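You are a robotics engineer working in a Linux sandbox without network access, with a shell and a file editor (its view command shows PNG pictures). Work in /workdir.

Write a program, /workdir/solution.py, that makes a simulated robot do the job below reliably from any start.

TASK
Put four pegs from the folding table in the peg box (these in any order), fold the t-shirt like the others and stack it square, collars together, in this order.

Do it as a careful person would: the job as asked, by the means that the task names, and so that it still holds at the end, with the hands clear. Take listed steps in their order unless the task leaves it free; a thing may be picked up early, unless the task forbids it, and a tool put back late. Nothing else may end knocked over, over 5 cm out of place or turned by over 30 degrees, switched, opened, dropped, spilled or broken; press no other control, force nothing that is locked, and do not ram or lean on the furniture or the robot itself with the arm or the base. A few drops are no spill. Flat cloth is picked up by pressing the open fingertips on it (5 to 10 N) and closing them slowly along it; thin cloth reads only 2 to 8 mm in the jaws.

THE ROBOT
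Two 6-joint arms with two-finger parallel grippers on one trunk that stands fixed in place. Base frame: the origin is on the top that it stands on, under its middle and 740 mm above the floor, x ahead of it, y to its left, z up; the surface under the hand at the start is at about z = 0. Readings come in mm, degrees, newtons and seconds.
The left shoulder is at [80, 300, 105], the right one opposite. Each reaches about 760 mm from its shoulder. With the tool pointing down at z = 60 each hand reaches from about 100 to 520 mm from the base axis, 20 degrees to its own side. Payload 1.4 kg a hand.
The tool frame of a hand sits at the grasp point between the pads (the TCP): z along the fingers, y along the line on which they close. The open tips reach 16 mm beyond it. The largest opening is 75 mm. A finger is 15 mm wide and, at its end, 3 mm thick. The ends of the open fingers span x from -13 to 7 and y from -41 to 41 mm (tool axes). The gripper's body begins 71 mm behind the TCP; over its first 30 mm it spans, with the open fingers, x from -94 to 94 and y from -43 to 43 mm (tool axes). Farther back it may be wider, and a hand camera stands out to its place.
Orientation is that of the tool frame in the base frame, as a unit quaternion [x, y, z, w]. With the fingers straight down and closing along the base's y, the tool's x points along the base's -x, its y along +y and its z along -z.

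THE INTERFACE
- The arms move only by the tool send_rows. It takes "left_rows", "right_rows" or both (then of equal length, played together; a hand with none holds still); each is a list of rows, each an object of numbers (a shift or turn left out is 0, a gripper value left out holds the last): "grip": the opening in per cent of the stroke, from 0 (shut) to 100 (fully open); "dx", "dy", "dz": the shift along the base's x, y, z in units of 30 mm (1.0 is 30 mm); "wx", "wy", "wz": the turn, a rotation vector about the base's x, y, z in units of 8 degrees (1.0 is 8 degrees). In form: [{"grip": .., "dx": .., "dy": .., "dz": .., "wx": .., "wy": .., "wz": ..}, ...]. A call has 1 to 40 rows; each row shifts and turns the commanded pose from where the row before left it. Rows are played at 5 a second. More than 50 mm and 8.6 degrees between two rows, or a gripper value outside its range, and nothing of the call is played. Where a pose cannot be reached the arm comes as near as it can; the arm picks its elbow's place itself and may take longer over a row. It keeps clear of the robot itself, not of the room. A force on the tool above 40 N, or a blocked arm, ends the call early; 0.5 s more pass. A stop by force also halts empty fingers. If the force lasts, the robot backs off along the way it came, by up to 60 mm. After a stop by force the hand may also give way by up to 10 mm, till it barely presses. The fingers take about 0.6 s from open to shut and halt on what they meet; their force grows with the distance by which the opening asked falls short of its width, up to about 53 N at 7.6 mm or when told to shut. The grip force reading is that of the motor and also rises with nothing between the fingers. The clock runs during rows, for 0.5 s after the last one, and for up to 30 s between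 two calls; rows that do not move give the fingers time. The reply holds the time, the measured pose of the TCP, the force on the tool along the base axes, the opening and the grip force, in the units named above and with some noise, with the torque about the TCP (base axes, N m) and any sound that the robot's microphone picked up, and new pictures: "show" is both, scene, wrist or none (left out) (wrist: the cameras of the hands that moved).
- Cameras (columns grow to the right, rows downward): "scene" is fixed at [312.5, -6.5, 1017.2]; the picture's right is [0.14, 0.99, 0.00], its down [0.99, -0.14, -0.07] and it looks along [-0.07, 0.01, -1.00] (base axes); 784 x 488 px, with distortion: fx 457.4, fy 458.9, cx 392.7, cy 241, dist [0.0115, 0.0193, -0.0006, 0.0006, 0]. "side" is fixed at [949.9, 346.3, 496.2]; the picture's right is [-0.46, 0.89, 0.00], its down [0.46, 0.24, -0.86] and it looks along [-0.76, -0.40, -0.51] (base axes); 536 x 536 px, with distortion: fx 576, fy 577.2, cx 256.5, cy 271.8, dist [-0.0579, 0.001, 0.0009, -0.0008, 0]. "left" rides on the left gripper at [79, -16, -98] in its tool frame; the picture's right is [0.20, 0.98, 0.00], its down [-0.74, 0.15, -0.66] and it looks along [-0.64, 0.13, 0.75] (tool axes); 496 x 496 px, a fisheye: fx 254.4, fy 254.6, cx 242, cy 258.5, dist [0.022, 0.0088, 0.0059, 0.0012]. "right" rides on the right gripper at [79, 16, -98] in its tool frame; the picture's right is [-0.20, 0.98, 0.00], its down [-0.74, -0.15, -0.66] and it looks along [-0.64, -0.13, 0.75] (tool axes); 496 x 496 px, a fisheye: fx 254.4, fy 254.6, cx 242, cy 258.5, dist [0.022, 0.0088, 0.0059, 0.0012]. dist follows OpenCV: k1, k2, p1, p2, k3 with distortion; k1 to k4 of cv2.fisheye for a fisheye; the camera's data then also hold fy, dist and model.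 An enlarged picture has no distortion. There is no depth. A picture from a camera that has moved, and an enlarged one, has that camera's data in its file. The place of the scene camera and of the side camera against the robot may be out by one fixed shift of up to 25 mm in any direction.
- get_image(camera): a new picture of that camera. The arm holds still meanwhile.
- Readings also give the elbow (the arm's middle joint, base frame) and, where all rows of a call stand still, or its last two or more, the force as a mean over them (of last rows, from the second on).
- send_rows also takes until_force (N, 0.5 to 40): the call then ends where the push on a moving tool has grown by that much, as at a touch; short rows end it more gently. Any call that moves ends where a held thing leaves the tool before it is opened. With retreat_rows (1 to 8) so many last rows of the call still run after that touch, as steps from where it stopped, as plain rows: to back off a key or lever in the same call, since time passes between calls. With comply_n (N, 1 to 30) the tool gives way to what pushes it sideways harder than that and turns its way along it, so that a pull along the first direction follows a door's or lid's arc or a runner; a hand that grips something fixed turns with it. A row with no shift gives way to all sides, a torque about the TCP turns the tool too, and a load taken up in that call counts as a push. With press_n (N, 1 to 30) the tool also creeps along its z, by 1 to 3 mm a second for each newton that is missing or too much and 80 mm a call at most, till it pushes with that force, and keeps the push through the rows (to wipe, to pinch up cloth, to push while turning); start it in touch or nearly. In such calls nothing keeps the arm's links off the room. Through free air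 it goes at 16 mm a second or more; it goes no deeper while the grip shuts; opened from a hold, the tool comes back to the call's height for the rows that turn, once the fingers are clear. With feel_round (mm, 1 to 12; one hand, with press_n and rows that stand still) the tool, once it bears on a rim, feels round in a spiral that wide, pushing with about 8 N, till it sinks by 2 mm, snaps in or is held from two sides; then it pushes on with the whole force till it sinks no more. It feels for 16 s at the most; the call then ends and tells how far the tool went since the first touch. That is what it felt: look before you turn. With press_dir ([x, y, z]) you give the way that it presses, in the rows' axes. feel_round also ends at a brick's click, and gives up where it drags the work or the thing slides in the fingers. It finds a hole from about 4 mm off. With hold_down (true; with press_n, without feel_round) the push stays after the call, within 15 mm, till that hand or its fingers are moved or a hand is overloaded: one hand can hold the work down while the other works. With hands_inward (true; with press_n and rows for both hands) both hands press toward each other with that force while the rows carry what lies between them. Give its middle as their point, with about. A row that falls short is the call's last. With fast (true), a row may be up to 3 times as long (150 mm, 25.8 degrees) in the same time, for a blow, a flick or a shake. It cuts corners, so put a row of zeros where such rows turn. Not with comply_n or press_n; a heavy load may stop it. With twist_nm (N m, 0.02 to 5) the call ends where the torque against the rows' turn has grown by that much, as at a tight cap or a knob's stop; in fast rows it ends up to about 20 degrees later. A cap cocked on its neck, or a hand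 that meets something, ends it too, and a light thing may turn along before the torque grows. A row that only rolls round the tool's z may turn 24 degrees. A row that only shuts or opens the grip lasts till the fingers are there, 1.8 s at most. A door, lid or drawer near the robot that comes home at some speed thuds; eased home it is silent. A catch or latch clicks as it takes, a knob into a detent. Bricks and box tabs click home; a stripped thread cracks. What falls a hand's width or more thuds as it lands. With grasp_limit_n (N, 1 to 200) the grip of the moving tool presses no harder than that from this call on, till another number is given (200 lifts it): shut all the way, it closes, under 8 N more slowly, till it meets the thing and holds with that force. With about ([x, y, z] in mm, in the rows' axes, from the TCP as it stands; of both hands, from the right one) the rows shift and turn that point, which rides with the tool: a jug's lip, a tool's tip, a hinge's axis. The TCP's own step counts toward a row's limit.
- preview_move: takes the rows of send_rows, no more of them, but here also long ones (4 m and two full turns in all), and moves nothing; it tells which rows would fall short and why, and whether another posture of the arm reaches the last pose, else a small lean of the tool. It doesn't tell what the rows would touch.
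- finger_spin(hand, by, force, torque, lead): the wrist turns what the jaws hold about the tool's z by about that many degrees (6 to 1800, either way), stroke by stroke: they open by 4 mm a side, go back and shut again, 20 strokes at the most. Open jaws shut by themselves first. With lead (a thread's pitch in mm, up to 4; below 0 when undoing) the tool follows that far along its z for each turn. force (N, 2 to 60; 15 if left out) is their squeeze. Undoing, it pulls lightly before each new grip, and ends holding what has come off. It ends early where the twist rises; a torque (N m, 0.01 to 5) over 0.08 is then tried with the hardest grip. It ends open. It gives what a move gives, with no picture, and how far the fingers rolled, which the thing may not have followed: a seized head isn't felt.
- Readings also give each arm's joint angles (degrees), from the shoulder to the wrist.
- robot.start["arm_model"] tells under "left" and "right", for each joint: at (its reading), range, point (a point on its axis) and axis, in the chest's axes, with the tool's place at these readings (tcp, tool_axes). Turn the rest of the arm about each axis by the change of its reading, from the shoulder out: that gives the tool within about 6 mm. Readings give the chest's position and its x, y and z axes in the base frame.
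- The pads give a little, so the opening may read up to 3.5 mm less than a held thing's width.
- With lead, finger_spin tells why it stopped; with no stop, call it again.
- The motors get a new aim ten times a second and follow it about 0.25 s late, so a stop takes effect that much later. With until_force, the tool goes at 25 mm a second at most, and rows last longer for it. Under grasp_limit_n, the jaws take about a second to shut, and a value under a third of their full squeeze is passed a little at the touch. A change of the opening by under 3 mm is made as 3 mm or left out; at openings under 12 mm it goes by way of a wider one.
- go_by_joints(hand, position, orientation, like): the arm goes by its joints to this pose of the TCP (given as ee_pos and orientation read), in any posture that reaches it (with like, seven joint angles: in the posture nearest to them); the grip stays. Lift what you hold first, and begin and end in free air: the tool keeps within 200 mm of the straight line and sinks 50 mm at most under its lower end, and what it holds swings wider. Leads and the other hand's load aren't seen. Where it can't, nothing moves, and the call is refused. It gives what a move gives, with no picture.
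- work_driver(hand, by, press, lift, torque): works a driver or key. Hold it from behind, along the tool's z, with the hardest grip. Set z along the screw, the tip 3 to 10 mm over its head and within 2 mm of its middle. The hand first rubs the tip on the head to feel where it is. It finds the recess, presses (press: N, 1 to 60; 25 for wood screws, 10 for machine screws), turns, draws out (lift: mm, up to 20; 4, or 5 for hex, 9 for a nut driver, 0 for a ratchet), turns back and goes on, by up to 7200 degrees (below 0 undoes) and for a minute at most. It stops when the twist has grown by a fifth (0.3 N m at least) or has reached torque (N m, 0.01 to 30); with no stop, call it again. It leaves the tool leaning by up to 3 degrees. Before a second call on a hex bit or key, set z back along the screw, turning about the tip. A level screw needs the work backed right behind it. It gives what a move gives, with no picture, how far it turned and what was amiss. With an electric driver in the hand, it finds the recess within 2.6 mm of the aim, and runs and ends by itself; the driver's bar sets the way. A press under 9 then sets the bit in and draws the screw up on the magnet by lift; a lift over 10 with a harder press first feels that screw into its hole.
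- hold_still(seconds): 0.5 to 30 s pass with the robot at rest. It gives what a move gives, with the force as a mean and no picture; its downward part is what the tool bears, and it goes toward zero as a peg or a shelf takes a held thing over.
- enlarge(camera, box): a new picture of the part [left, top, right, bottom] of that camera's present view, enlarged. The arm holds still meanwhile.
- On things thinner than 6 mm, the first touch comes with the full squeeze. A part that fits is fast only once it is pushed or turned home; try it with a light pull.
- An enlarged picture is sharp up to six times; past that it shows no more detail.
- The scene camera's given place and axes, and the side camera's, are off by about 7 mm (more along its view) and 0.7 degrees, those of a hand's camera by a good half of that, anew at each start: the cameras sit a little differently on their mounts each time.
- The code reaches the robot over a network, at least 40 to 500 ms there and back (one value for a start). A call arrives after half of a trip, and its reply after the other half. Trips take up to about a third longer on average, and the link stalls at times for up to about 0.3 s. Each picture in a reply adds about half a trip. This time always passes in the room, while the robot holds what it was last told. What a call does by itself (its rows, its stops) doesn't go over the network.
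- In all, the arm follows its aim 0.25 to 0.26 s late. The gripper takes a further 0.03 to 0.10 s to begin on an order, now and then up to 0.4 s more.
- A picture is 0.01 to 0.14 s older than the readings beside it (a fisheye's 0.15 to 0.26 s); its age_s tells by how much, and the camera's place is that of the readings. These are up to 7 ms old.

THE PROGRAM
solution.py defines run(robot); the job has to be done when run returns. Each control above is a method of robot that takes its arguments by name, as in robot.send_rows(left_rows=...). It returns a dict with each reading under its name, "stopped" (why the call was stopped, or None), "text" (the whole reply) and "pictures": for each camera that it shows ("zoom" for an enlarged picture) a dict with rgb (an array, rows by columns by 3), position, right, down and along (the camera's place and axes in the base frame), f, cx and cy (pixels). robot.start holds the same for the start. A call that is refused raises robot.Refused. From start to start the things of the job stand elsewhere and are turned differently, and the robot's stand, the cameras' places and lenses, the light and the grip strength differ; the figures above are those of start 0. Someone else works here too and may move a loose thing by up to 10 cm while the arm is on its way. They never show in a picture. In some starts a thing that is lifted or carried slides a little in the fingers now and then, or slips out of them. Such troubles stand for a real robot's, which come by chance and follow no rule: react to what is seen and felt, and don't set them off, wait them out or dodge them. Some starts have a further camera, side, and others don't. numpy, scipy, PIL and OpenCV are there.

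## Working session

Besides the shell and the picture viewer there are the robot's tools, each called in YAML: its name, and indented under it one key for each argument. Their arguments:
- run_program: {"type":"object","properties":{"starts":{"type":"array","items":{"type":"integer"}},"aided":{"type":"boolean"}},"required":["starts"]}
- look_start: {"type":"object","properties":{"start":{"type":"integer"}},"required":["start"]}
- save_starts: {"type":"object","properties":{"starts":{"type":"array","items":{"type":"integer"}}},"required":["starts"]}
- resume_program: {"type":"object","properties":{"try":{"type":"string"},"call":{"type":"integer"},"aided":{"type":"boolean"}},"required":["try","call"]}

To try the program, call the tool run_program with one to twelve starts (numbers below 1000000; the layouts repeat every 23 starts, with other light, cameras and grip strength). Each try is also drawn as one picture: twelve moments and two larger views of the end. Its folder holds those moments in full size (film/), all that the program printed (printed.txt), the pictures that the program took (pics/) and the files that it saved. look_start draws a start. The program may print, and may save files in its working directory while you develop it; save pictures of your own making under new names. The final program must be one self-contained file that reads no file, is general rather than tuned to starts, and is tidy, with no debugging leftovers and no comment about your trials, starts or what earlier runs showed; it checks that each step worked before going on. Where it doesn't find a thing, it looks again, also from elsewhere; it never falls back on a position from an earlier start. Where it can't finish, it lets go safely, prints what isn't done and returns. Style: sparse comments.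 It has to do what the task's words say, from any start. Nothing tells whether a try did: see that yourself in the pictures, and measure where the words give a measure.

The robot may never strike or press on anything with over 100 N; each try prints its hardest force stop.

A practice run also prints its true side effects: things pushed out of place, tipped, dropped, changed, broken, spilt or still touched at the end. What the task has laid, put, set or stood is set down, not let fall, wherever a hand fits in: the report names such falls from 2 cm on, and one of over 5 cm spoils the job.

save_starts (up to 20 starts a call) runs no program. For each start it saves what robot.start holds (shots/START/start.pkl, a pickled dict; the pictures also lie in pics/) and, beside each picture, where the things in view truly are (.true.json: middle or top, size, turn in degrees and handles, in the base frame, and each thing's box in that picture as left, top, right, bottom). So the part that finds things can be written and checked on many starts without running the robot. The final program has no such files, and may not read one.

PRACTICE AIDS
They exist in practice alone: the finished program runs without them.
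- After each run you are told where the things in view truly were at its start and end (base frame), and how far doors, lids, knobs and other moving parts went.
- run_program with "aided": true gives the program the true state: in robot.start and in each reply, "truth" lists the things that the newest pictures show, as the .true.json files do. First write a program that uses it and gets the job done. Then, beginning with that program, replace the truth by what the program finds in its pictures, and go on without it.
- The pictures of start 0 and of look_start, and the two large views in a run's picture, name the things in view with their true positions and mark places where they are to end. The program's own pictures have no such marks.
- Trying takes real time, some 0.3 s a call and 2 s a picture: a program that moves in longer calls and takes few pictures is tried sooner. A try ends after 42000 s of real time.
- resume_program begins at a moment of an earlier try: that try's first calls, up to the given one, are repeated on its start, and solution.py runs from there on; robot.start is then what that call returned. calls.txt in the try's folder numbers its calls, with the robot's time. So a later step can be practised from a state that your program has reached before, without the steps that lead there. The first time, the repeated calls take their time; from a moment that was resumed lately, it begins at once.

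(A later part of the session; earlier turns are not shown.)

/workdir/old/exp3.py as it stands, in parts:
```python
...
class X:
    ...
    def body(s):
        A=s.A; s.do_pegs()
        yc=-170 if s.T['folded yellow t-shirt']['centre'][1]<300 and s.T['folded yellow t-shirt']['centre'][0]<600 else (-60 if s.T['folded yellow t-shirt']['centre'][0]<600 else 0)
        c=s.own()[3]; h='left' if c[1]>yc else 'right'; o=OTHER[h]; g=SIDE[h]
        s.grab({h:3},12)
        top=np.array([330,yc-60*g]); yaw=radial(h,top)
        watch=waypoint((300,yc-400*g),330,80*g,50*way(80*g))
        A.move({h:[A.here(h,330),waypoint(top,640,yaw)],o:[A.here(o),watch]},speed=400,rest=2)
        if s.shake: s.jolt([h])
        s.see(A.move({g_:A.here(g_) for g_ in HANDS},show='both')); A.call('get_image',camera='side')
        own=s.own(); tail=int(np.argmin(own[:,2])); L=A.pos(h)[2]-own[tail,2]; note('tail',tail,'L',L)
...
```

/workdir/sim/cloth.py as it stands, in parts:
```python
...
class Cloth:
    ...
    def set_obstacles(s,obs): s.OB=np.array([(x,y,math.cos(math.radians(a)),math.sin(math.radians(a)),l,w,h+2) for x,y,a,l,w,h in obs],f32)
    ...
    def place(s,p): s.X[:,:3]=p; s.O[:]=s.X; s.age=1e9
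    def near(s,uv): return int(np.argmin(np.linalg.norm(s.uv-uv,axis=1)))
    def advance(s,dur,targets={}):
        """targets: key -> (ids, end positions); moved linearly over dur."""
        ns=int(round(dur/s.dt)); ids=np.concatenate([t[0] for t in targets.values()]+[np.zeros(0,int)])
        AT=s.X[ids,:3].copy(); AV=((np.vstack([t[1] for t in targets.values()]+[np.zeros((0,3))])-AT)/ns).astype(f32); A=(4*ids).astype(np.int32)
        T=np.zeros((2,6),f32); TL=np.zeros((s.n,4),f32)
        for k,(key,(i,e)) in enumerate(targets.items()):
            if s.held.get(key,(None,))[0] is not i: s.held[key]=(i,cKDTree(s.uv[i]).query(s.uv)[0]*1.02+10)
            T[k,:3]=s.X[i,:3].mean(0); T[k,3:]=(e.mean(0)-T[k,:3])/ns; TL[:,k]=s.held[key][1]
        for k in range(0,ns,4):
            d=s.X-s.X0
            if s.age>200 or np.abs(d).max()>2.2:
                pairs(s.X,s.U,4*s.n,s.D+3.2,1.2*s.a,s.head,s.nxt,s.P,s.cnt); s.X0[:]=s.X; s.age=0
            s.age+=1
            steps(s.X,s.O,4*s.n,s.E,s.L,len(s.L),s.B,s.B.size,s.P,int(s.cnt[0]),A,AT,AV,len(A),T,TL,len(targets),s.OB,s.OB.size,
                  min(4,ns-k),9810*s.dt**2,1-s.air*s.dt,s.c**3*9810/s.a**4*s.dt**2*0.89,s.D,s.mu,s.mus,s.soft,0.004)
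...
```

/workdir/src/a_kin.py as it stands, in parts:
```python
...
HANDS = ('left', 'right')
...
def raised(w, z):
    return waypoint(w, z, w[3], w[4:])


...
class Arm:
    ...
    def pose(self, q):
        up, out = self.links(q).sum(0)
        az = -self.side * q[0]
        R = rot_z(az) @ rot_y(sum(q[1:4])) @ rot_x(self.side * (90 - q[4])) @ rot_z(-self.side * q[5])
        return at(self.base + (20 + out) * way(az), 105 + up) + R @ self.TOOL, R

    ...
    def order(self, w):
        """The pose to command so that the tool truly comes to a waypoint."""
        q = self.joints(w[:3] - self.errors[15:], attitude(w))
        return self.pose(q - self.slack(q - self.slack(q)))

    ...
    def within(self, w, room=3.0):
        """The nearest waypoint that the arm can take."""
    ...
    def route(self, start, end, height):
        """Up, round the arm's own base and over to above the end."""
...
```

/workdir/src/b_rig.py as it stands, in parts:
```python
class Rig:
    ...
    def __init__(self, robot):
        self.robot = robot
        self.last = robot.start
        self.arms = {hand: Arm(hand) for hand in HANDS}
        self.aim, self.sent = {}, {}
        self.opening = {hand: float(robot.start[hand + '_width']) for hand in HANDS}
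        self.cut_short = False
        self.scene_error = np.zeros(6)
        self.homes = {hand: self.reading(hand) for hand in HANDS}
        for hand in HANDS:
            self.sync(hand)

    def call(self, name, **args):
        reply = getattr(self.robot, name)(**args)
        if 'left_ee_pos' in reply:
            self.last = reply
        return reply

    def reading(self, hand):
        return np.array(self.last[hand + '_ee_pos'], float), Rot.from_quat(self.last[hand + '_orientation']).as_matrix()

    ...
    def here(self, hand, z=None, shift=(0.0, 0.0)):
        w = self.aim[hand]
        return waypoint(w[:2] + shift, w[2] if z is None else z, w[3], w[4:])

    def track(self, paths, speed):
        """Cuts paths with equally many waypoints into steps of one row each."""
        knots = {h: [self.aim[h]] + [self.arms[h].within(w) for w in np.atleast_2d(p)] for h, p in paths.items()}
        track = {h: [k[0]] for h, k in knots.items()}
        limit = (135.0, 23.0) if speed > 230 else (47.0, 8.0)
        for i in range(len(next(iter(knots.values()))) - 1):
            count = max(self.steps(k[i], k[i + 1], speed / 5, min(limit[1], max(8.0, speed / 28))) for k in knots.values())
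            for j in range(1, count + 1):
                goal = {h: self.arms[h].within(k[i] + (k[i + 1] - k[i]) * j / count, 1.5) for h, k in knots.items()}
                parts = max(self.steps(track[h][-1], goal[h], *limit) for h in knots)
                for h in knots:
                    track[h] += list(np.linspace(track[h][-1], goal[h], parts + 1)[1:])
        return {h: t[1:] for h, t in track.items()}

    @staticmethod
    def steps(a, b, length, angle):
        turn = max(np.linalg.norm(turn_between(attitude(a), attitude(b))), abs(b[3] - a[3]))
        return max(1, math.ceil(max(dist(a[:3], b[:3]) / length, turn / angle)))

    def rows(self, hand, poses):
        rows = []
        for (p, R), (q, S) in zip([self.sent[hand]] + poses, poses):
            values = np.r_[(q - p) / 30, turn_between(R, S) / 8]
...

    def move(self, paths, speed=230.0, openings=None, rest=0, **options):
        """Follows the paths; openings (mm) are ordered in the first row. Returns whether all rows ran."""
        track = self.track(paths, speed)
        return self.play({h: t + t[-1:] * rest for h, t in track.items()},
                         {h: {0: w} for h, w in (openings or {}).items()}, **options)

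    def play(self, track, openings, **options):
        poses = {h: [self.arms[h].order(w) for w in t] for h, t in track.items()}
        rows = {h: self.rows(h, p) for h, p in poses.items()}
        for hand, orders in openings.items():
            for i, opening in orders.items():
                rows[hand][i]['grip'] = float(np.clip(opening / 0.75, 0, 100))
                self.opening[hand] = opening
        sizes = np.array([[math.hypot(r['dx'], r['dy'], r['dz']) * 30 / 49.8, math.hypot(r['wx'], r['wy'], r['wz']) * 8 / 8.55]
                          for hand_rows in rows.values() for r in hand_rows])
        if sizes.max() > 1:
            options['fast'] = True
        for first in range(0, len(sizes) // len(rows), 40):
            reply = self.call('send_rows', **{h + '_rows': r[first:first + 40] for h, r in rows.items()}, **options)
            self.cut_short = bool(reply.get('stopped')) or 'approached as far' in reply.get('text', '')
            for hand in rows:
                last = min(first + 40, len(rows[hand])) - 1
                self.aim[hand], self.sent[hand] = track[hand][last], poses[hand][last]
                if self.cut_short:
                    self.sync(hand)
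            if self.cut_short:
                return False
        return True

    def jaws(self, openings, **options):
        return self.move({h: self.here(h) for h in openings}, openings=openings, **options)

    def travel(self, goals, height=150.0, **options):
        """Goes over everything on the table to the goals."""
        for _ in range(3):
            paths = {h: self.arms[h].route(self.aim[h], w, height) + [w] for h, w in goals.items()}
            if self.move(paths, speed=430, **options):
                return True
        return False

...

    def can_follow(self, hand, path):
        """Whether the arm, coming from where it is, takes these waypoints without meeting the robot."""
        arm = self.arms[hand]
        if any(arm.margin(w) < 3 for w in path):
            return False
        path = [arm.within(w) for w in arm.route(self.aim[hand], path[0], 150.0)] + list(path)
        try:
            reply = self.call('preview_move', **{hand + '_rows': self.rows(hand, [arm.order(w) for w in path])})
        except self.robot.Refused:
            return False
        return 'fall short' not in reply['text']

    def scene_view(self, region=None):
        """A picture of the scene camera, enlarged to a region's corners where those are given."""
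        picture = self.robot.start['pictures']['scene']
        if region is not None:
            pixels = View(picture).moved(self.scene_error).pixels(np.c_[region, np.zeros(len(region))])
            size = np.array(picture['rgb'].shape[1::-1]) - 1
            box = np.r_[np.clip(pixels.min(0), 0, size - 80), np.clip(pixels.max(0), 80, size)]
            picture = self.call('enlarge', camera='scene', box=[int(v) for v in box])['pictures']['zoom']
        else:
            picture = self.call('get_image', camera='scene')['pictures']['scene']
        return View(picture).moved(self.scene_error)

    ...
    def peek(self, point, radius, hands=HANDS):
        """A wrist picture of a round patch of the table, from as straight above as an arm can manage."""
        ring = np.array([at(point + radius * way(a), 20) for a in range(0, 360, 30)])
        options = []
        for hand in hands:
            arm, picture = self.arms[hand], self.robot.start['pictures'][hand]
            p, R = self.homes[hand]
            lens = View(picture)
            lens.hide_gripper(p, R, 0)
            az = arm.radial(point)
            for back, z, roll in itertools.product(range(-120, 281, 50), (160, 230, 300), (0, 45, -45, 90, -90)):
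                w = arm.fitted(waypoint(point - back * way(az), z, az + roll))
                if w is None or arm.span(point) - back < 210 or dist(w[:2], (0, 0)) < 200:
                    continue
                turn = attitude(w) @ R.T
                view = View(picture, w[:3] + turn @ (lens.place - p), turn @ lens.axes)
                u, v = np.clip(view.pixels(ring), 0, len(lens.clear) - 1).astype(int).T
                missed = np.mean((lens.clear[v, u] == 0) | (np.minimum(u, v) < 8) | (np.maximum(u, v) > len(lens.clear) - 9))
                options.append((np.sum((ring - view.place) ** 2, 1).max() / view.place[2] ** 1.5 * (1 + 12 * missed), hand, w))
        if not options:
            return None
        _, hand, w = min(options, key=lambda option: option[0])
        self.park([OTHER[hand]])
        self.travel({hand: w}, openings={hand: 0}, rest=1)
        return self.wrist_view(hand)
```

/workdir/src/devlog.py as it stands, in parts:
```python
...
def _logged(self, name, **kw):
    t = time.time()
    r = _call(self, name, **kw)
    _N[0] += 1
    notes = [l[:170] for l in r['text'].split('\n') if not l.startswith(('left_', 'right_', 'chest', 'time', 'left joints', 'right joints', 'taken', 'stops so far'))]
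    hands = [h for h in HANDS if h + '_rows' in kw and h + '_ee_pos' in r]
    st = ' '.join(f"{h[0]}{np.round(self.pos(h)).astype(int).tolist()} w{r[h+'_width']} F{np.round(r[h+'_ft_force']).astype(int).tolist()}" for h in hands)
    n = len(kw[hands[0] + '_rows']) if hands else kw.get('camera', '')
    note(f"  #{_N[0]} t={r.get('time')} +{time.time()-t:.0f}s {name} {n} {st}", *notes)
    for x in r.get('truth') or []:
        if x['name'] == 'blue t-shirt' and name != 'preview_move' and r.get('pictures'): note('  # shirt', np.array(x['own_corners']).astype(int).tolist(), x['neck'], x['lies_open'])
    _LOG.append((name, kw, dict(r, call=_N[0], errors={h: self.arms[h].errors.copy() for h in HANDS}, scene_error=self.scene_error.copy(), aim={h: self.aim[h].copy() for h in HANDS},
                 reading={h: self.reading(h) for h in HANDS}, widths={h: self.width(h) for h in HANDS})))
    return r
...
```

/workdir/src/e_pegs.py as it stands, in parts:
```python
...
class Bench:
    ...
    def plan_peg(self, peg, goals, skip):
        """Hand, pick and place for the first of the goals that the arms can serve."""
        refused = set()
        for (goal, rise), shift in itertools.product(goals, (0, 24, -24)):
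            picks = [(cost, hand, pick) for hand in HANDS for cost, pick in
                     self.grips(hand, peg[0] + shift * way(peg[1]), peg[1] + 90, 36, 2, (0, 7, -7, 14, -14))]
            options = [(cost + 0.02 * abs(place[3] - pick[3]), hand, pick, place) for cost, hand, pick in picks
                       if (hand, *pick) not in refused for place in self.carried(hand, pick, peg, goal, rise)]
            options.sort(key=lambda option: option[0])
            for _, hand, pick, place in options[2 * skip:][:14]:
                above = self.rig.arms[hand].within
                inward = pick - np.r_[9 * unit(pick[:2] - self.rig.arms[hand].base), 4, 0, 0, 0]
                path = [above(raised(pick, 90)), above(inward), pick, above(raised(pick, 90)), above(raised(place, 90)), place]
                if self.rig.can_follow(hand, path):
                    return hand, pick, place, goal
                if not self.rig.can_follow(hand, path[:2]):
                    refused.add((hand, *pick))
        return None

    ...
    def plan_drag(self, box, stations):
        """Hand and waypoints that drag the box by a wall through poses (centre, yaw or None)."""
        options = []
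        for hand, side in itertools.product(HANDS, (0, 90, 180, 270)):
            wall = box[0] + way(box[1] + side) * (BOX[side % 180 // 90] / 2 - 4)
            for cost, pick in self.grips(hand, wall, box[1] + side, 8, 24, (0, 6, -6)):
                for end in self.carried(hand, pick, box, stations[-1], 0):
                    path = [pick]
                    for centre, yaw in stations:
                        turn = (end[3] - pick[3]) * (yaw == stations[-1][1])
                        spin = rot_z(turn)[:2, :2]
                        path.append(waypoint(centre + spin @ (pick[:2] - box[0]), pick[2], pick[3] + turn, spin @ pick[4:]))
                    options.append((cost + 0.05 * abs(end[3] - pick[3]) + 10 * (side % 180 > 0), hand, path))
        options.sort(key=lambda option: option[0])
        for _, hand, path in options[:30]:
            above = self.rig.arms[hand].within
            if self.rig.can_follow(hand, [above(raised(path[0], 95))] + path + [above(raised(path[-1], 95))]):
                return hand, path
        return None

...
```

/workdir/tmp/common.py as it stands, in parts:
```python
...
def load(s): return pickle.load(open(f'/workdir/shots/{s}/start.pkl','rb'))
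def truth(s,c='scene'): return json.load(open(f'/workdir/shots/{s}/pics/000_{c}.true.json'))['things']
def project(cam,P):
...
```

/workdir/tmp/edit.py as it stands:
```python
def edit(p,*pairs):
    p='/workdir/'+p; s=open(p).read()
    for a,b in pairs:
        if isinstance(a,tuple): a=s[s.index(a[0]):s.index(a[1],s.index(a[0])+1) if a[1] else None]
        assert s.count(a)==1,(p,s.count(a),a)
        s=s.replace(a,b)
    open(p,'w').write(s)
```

View /workdir/tmp/a.png

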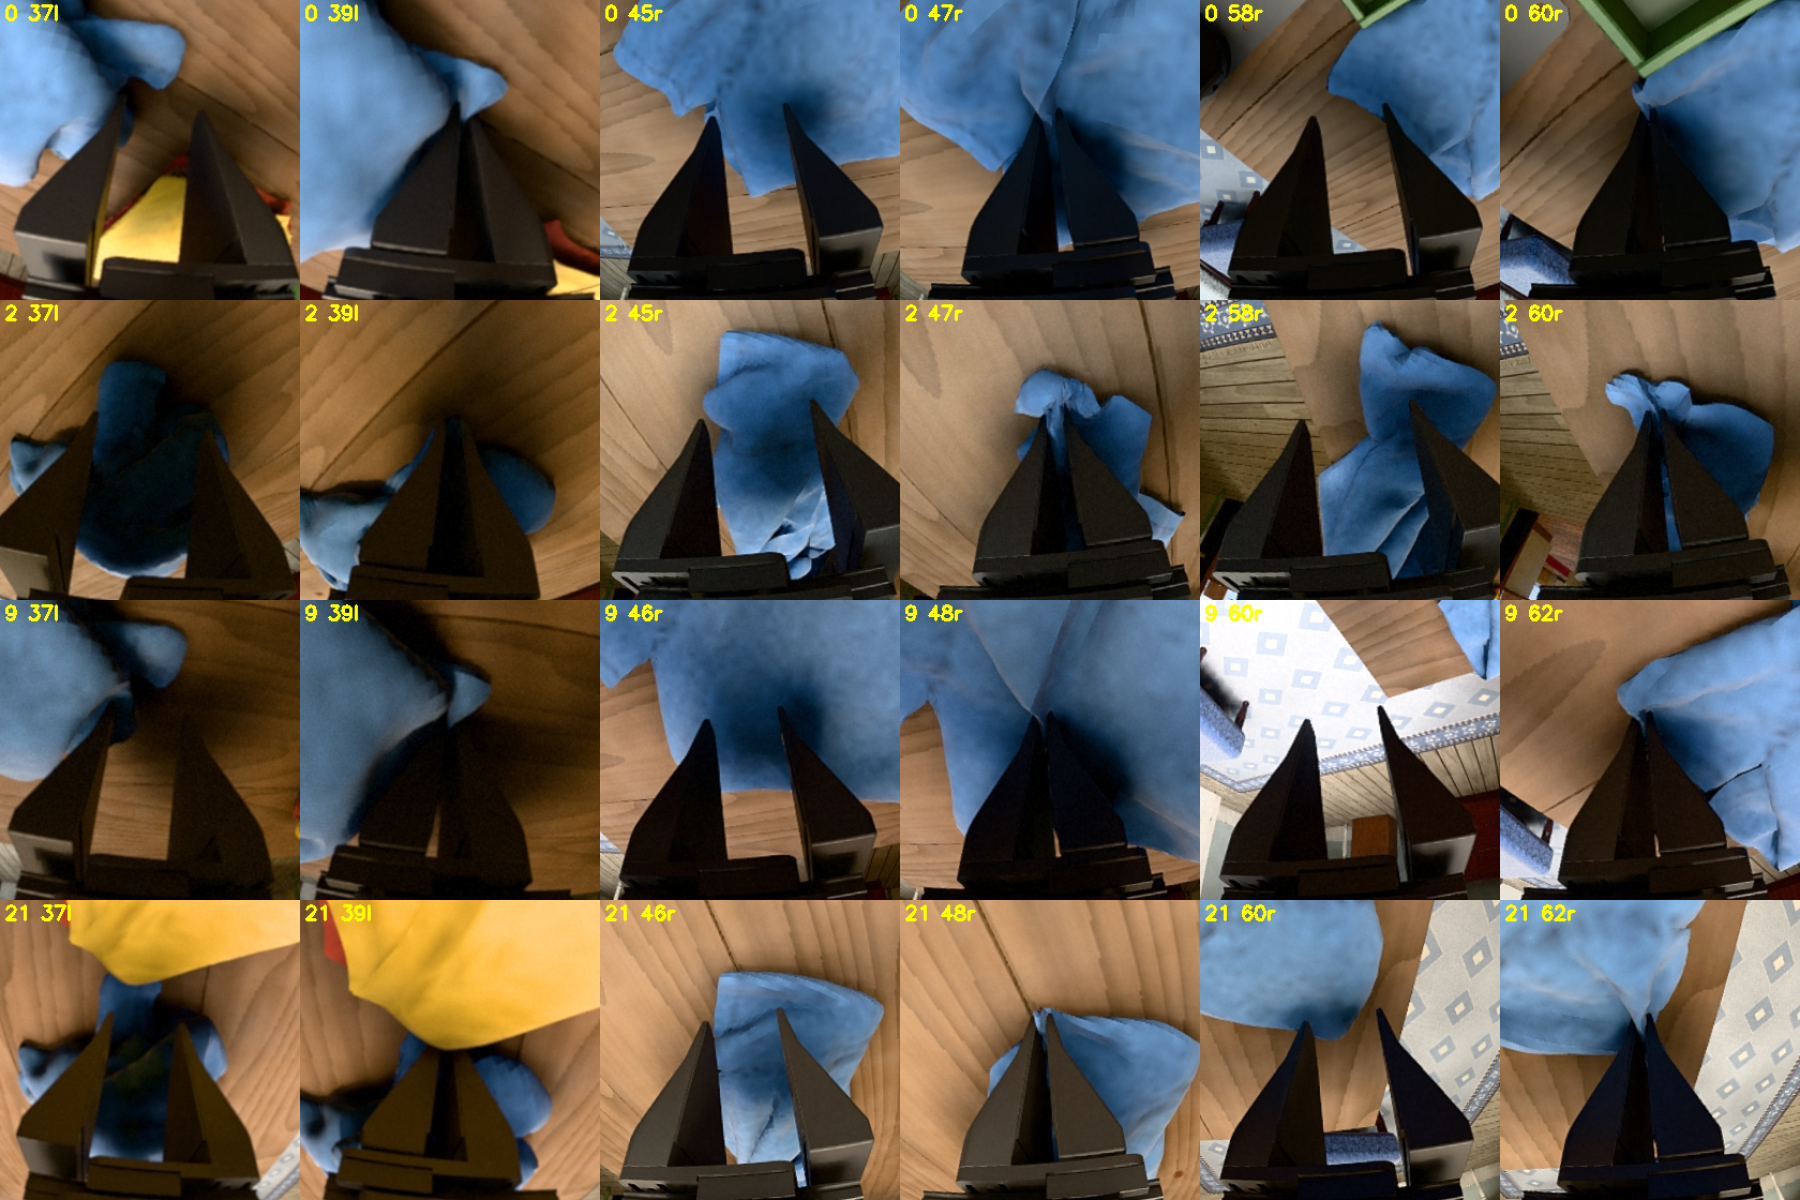

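```bash
cd /workdir && cat > sim/fake.py <<'EOF'
import sys,os; sys.path.insert(0,'/workdir/tmp'); sys.path.insert(0,'/workdir/sim')
from common import *
from cloth import Cloth,outline
from scipy.spatial.transform import Rotation as Rot
import math
H=('left','right')
def layout(n):
    T={t['name']:t for c in('left','right','scene') for t in truth(n,c)}
    y=T.get('folded yellow t-shirt'); short=y['centre'][0]>620
    lim=np.array([[-50,-350],[950,350]]) if short else np.array([[-50,{3:-460,21:-460,6:-560,13:-560}.get(n%23,-358)],[650,0]],float)
    if not short: lim[1,1]=lim[0,1]+1000
    return lim,(np.array(y['centre'][:2]),y['yaw']+90,219.,181.),np.array(T['blue t-shirt']['centre'][:2]),np.array(T['blue t-shirt']['own_corners'][3][:2])
def wy(d): return np.array([math.cos(math.radians(d)),math.sin(math.radians(d))])
class Fake:
    class Refused(Exception): pass
    def __init__(s,n,seed=0,heap='sleeve',noise=2.5,**kw):
        s.rng=np.random.default_rng(seed); s.start=load(n); s.lim,s.pile,hc,tip=layout(n); s.t=0; s.awake=0; s.film=[]; s.events=[]
        s.c=c=Cloth(**kw); m=s.lim.mean(0); d=(s.lim[1]-s.lim[0])/2
        c.set_obstacles([(*m,0,*d,0)])
        s.cmd={h:(np.array(s.start[h+'_ee_pos'],float),Rot.from_quat(s.start[h+'_orientation'])) for h in H}
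        s.pose=dict(s.cmd); s.w={h:75. for h in H}; s.wc=dict(s.w); s.hold={h:None for h in H}; s.err={h:s.rng.normal(0,noise,3)*(1,1,.5) for h in H}
        s.home={h:s.cmd[h] for h in H}; s.sleep=False; s.rec=False
        if heap in('sleeve','random'): s.make_heap(hc,tip,heap,seed)
        c.set_obstacles([(*m,0,*d,0),(*s.pile[0],s.pile[1],110,91,42)])
    def make_heap(s,hc,tip,kind,seed):
        c=s.c; f=f'/workdir/sim/heaps/{kind}{seed%12}.npy'; r=np.random.default_rng(seed%12)
        if not os.path.exists(f):
            OB=c.OB; c.set_obstacles([(0,0,0,2000,2000,0)])
            uv=(242,85) if kind=='sleeve' else c.uv[r.integers(c.n)]
            c.place(np.c_[c.uv-uv,np.full(c.n,3)]); i=np.argsort(np.linalg.norm(c.uv-uv,axis=1))[:3]; p0=c.p[i].copy(); a=r.uniform(0,6.3); k=r.uniform(4,9)
            for j in range(90): c.advance(.02,{'a':(i,p0+(0,0,6.2*j))})
            for j in range(200):
                t=j/199; R=60*min(1,4*t); c.advance(.02,{'a':(i,p0+(R*math.cos(a+k*t),R*math.sin(a+k*t),552-490*t))})
            p0=c.p[i].copy(); m=c.p.mean(0); d=p0.mean(0)[:2]-m[:2]; d/=np.linalg.norm(d); e=np.r_[m[:2]+d*135,8]-p0.mean(0)
            if kind=='sleeve':
                for j in range(40): c.advance(.02,{'a':(i,p0+e*(j+1)/40)})
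            for j in range(50): c.advance(.02)
            os.makedirs('/workdir/sim/heaps',exist_ok=True); np.save(f,c.p); c.OB=OB
        p=np.load(f); p[:,:2]-=p[:,:2].mean(0); d=p[c.near((250,80)),:2]; e=tip-hc
        p[:,:2]=p[:,:2]@Rot.from_euler('z',math.atan2(e[1],e[0])-math.atan2(d[1],d[0])).as_matrix()[:2,:2].T+hc
        q=(p[:,:2]-s.pile[0])@np.array([wy(s.pile[1]),wy(s.pile[1]+90)]).T; away=hc-s.pile[0]; away/=np.linalg.norm(away)
        for _ in range(40):
            if (np.abs((p[:,:2]-s.pile[0])@np.array([wy(s.pile[1]),wy(s.pile[1]+90)]).T)<(125,106)).all(1).any(): p[:,:2]+=5*away
        c.place(p); s.sleep=True
    def flat(s,origin,head,front_up=False):
        c=s.c; c.place(np.c_[origin+(400-c.uv[:,1:])*wy(head)+c.uv[:,:1]*wy(head+90)*(-1 if front_up else 1),np.full(c.n,2.)]); s.sleep=True
    def ground(s,p):
        q=(p[:2]-s.pile[0])@np.array([wy(s.pile[1]),wy(s.pile[1]+90)]).T
        return 42 if (np.abs(q)<(110,91)).all() else 0
    def tick(s,cmd,wc):
        c=s.c; P={}; s.t+=.02
        for h in H:
            p,R=cmd[h]; p=p+s.err[h]; M=R.as_matrix(); low=16*-M[2,2]+6*abs(M[2,0])+(s.w[h]/2+2)*abs(M[2,1]); g=s.ground(p+16*M[:,2])
            if p[2]-low<g+1: p=np.r_[p[:2],g+1+low]
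            P[h]=[p,M]
        if all(s.hold[h] for h in H):
            (i,a),(j,b)=[(s.hold[h]['ids'],P[h][0]+s.hold[h]['now']@P[h][1].T) for h in H]
            ex=np.linalg.norm(a[:,None]-b,axis=2)-1.015*np.linalg.norm(c.uv[i][:,None]-c.uv[j],axis=2)
            if ex.max()>0:
                d=b.mean(0)-a.mean(0); d*=ex.max()/2/np.linalg.norm(d); P['left'][0]=P['left'][0]+d; P['right'][0]=P['right'][0]-d
        T={}; near=False
        for h in H:
            p,M=P[h]; s.pose[h]=(p-s.err[h],cmd[h][1]); k=s.hold[h]; w=s.w[h]
            near|=p[2]<220 and np.abs(c.p-p).max(1).min()<90
            if wc[h]<w-.1 and k is None and near and w>8 and p[2]-s.ground(p)<50:
                q=(c.p-p)@M; tips=p+16*M[:,2]; rel=c.p-tips; ex=np.cross(M[:,1],(0,0,1)); ex/=np.linalg.norm(ex)
                ids=np.nonzero((np.abs(rel@ex)<8.5)&(np.abs(q[:,1])<w/2+2)&(rel[:,2]>-3)&(rel[:,2]<32))[0]
                if len(ids)>=3 and np.ptp(q[ids,1])>7:
                    q=q[ids]; y=q[:,1]; mid=(y.max()+y.min())/2; half=np.ptp(y)/2; zz=rel[ids,2]-rel[ids,2].min(); e=q.copy()
                    top=zz.max(); e[:,1]=np.clip((y-mid)/6,-1,1)*(3+(top-zz)*.7); e+=np.outer(half-np.abs(y-mid),M[2])*.9
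                    k=s.hold[h]=dict(ids=ids,a=q,b=e,w0=w,wid=max(2.2,2.2*len(ids)/9),now=q); s.events.append((round(s.t,1),h,'pinch',len(ids),np.round(c.uv[ids].mean(0)),np.round(np.ptp(c.uv[ids],axis=0))))
            s.w[h]=w=max(w+np.clip(wc[h]-w,-2.5,2.5),k['wid'] if k else 0)
            if k:
                if wc[h]>k['wid']+4 and wc[h]>=w and k.get('shut'): s.hold[h]=None
                else:
                    f=np.clip((k['w0']-w)/max(k['w0']-k['wid'],1),0,1); k['shut']=k.get('shut') or f>.95
                    k['now']=k['a']+(k['b']-k['a'])*f; t=p+k['now']@M.T; t[:,2]=np.maximum(t[:,2],2); T[h]=(k['ids'],t)
        if T: s.sleep=False
        if near or not s.sleep: s.awake+=.02
        if not s.sleep:
            c.advance(.02,T)
            s.still=getattr(s,'still',0)+1 if not T and (c.speed()<25 or not near) else 0
            if s.still>25: s.sleep=True; c.O[:]=c.X
            if s.rec and int(round(s.t/.02))%s.rec==0: s.film.append((s.t,c.p.copy(),{h:P[h][0] for h in H}))
    def reply(s,**pics):
        r=dict(time=round(s.t,1),stopped=None,text='',pictures=pics)
        for h in H: r.update({h+'_ee_pos':s.pose[h][0].tolist(),h+'_orientation':s.pose[h][1].as_quat().tolist(),h+'_width':round(float(s.w[h]),1),h+'_ft_force':[0,0,0]})
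        return r
    def send_rows(s,fast=False,**kw):
        n=max(len(kw.get(h+'_rows',[])) for h in H); assert 1<=n<=40; K={}; G={}
        for h in H:
            K[h]=[s.cmd[h]]; G[h]=[]
            for r in kw.get(h+'_rows',[{}]*n):
                d=30*np.array([r.get(k,0) for k in('dx','dy','dz')]); a=8*np.array([r.get(k,0) for k in('wx','wy','wz')])
                assert np.linalg.norm(d)<=(150 if fast else 50) and np.linalg.norm(a)<=(25.8 if fast else 8.6),(d,a)
                K[h].append((K[h][-1][0]+d,Rot.from_rotvec(a,degrees=True)*K[h][-1][1])); s.wc[h]=r['grip']*.75 if 'grip' in r else s.wc[h]; G[h].append(s.wc[h])
            s.cmd[h]=K[h][-1]; assert len(G[h])==n
        W0=dict(s.w); N=10*n+38
        if s.sleep and all(min(k[0][2] for k in K[h])>130 for h in H) and not any(s.hold.values()):
            s.t+=N*.02; s.pose=dict(s.cmd); s.w=dict(s.wc); return s.reply()
        t=(np.arange(N)+1)/10; P={}
        from scipy.spatial.transform import Slerp
        for h in H:
            pp=np.array([k[0] for k in K[h]]); ts=[np.clip(t-1.25+o,0,n) for o in(-.5,0,.5)]
            P[h]=(np.mean([np.stack([np.interp(u,range(n+1),pp[:,j]) for j in range(3)],1) for u in ts],0),Slerp(range(n+1),Rot.concatenate([k[1] for k in K[h]]))(ts[1]))
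        for i in range(N): s.tick({h:(P[h][0][i],P[h][1][i]) for h in H},{h:G[h][min(n-1,(i-5)//10)] if i>=5 else (W0[h] if not s.hold[h] else 0) for h in H})
        return s.reply()
    def hold_still(s,seconds):
        for i in range(int(seconds/.02)): s.tick(s.cmd,s.wc)
        return s.reply()
    def preview_move(s,**kw): return dict(text='ok')
    def render(s,cam,shape):
        v,u=np.indices(shape); a=(u-cam['cx'])/cam['f']; b=(v-cam['cy'])/cam.get('fy',cam['f']); r=np.hypot(a,b)+1e-9; k=cam.get('dist')
        if cam.get('model')=='fisheye':
            t=r/(1+k[0]*r*r); t=r/(1+k[0]*t*t+k[1]*t**4); d=np.stack([a/r*np.sin(t),b/r*np.sin(t),np.cos(t)],-1)
        else:
            g=1 if k is None else 1+k[0]*r*r+k[1]*r**4; d=np.stack([a/g,b/g,np.ones(shape)],-1)
        d=d@np.stack([cam['right'],cam['down'],cam['along']]); o=np.array(cam['position'],float); sl=d[...,:2]/np.maximum(-d[...,2:],1e-3)
        p=o[:2]+sl*o[2]; im=np.where(((p>s.lim[0])&(p<s.lim[1])).all(-1)[...,None],(160,118,85),(150,150,140)).astype(np.uint8)
        q=(o[:2]+sl*(o[2]-36)-s.pile[0])@np.array([wy(s.pile[1]),wy(s.pile[1]+90)]).T; au=np.abs(q[...,1])
        im[(au<90.5)&(q[...,0]>-109.5)&(q[...,0]<109.5-np.interp(au,[0,30,55,91],[14,11,0,14]))]=(235,185,60)
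        c=s.c; P=c.p.astype(float); uv=np.round(np.clip(project(cam,P),-2000,2000)*16).astype(np.int32); T=c.tri
        n=np.cross(P[T[:,1]]-P[T[:,0]],P[T[:,2]]-P[T[:,0]]); n/=np.linalg.norm(n,axis=1)[:,None]+1e-9; m=P[T].mean(1); front=((o-m)*n).sum(1)*s.FRONT>0
        col=(0.5+0.5*np.abs(n[:,2]))[:,None]*(90,145,215); tu=c.uv[T].mean(1); col[front&(np.abs(tu[:,0])<12)&(tu[:,1]>28)&(tu[:,1]<42)]=(200,40,50)
        if s.debug: col[front]*=(1,1.25,.9); col[tu[:,1]>388]*=.6; col[np.abs(tu[:,0])>165]*=(1.7,1,1)
        for i in np.argsort(-np.linalg.norm(m-o,axis=1)):
            if m[i,2]>-30: cv2.fillConvexPoly(im,uv[T[i]],col[i].tolist(),8,4)
        return cv2.GaussianBlur(im,(0,0),.6)
    FRONT=-1; debug=False
    def get_image(s,camera):
        p=dict(s.start['pictures'][camera])
        if camera!='scene':
            R=(s.pose[camera][1]*s.home[camera][1].inv()).as_matrix()
            p['position']=s.pose[camera][0]+R@(np.array(p['position'])-s.home[camera][0])
            for k in('right','down','along'): p[k]=R@np.array(p[k])
        p['rgb']=s.render(p,p['rgb'].shape[:2]); return dict(pictures={camera:p},text='')
    def enlarge(s,camera,box):
        p={k:v for k,v in s.start['pictures'][camera].items() if k not in('dist','fy','model')}; z=min(784/(box[2]-box[0]),488/(box[3]-box[1]))
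        p.update(f=p['f']*z,cx=(p['cx']-(box[0]+box[2])/2)*z+392,cy=(p['cy']-(box[1]+box[3])/2)*z+244); p['rgb']=s.render(p,(488,784))
        return dict(pictures={'zoom':p},text='')
    def overview(s,size=300,side=False):
        k=size/860; cam=dict(position=[400,0,5000],right=[0,-1,0],down=[-1,0,0],along=[0,0,-1],f=5000*k,cx=size*.55,cy=size*.5)
        if side: cam=dict(position=[400+3500,0,3700],right=[0,1,0],down=[.707,0,-.707],along=[-.707,0,-.707],f=5000*k,cx=size*.55,cy=size*.5)
        s.debug=True; im=s.render(cam,(size,int(size*1.1))); s.debug=False; return im
EOF
cat > /tmp/e.py <<'EOF'
import sys; sys.path.insert(0,'/workdir/tmp')
from edit import edit
edit('src/b_rig.py',
(("    def track(self","    @staticmethod"),'''    def track(self, paths, speeds):
        """Cuts paths with equally many waypoints into rows; also tells the row at which each leg begins."""
        knots = {h: [self.aim[h]] + [self.arms[h].within(w) for w in np.atleast_2d(p)] for h, p in paths.items()}
        track = {h: [k[0]] for h, k in knots.items()}
        lead, begins = next(iter(paths)), []
        for i, speed in enumerate(np.broadcast_to(speeds, len(knots[lead]) - 1)):
            begins.append(len(track[lead]) - 1)
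            limit = (135.0, 23.0) if speed > 230 else (47.0, 8.0)
            count = max(self.steps(k[i], k[i + 1], speed / 5, min(limit[1], max(8.0, speed / 22))) for k in knots.values())
            for j in range(1, count + 1):
                goal = {h: self.arms[h].within(k[i] + (k[i + 1] - k[i]) * j / count, 1.5) for h, k in knots.items()}
                parts = max(self.steps(track[h][-1], goal[h], *limit) for h in knots)
                for h in knots:
                    track[h] += list(np.linspace(track[h][-1], goal[h], parts + 1)[1:])
        return {h: t[1:] for h, t in track.items()}, begins

'''),
(("    def move(self","    def play("),'''    def move(self, paths, speed=230.0, opening=None, rest=0, **options):
        """Follows the paths; speed and opening (mm) may be given per leg. Returns whether all rows ran."""
        track, begins = self.track(paths, speed)
        orders = {row: w for row, w in zip(begins, opening if isinstance(opening, list) else [opening]) if w is not None}
        return self.play({h: t + t[-1:] * rest for h, t in track.items()}, orders, **options)

'''),
("def play(self, track, openings, **options):","def play(self, track, orders, **options):"),
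('''        for hand, orders in openings.items():
            for i, opening in orders.items():
                rows[hand][i]['grip'] = float(np.clip(opening / 0.75, 0, 100))
                self.opening[hand] = opening
''','''        for hand, (i, opening) in itertools.product(rows, orders.items()):
            rows[hand][i]['grip'] = float(np.clip(opening / 0.75, 0, 100))
'''),
("        self.opening = {hand: float(robot.start[hand + '_width']) for hand in HANDS}\n        self.cut_short = False\n",""),
("            self.cut_short = bool(","            cut_short = bool("),
("                if self.cut_short:\n                    self.sync","                if cut_short:\n                    self.sync"),
("            if self.cut_short:\n                return False","            if cut_short:\n                return False"),
(("    def jaws(","    def travel("),'''    def jaws(self, hand, opening, **options):
        return self.move({hand: self.here(hand)}, opening=opening, **options)

'''),
(("    def can_follow(","    def scene_view("),'''    def can_follow(self, paths):
        """Whether the arms, coming from where they are, take these waypoints without meeting the robot."""
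        rows = {}
        for hand, path in paths.items():
            arm = self.arms[hand]
            path = arm.route(self.aim[hand], path[0], 150.0)[1:] + list(path)
            rows[hand + '_rows'] = self.rows(hand, [arm.order(arm.within(w)) for w in path])
        try:
            return 'fall short' not in self.call('preview_move', **rows)['text']
        except self.robot.Refused:
            return False

'''),
("openings={hand: 0}","opening=0"))
import re
p='/workdir/src/e_pegs.py'; s=open(p).read()
s=re.sub(r"openings=\{hand: (\d+)\}",r"opening=\1",s); s=re.sub(r"rig\.jaws\(\{hand: ([^}]+)\}",r"rig.jaws(hand, \1",s)
s=s.replace("path = [above(raised(pick, 90)), above(inward), pick, above(raised(pick, 90)), above(raised(place, 90)), place]","path = [raised(pick, 90), inward, pick, raised(pick, 90), raised(place, 90), place]")
s=s.replace("                above = self.rig.arms[hand].within\n","").replace("            above = self.rig.arms[hand].within\n","")
s=s.replace("can_follow(hand, path)","can_follow({hand: path})").replace("can_follow(hand, path[:2])","can_follow({hand: path[:3]})")
s=s.replace("can_follow(hand, [above(raised(path[0], 95))] + path + [above(raised(path[-1], 95))])","can_follow({hand: [raised(path[0], 95)] + path + [raised(path[-1], 95)]})")
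s=s.replace("            if self.rig.can_follow({hand: [raised(path[0], 95)]","            if min(map(self.rig.arms[hand].margin, path)) > 3 and self.rig.can_follow({hand: [raised(path[0], 95)]")
open(p,'w').write(s)
EOF
python3 /tmp/e.py; grep -n "can_follow\|jaws\|opening" src/e_pegs.py | cut -c1-170
```

```text
34:                rig.travel({hand: waypoint((x, y * SIDE[hand]), 160, yaw * SIDE[hand])}, opening=0, rest=1)
116:    def grips(self, hand, p, closing, opening, height, tilts=(0,)):
121:            w[2] = height + tip_drop(w, opening)
148:                if self.rig.can_follow({hand: path}):
150:                if not self.rig.can_follow({hand: path[:3]}):
174:        rig.travel({hand: raised(pick, 85)}, opening=38, rest=1)
188:        rig.jaws(hand, 0)
190:            rig.jaws(hand, 38)
211:        rig.jaws(hand, held + 7)
230:            if min(map(self.rig.arms[hand].margin, path)) > 3 and self.rig.can_follow({hand: [raised(path[0], 95)] + path + [raised(path[-1], 95)]}):
243:        rig.travel({hand: raised(path[0], 95)}, opening=26, rest=1)
249:            rig.jaws(hand, 0, grasp_limit_n=25)
252:            rig.jaws(hand, 22, grasp_limit_n=200)
```

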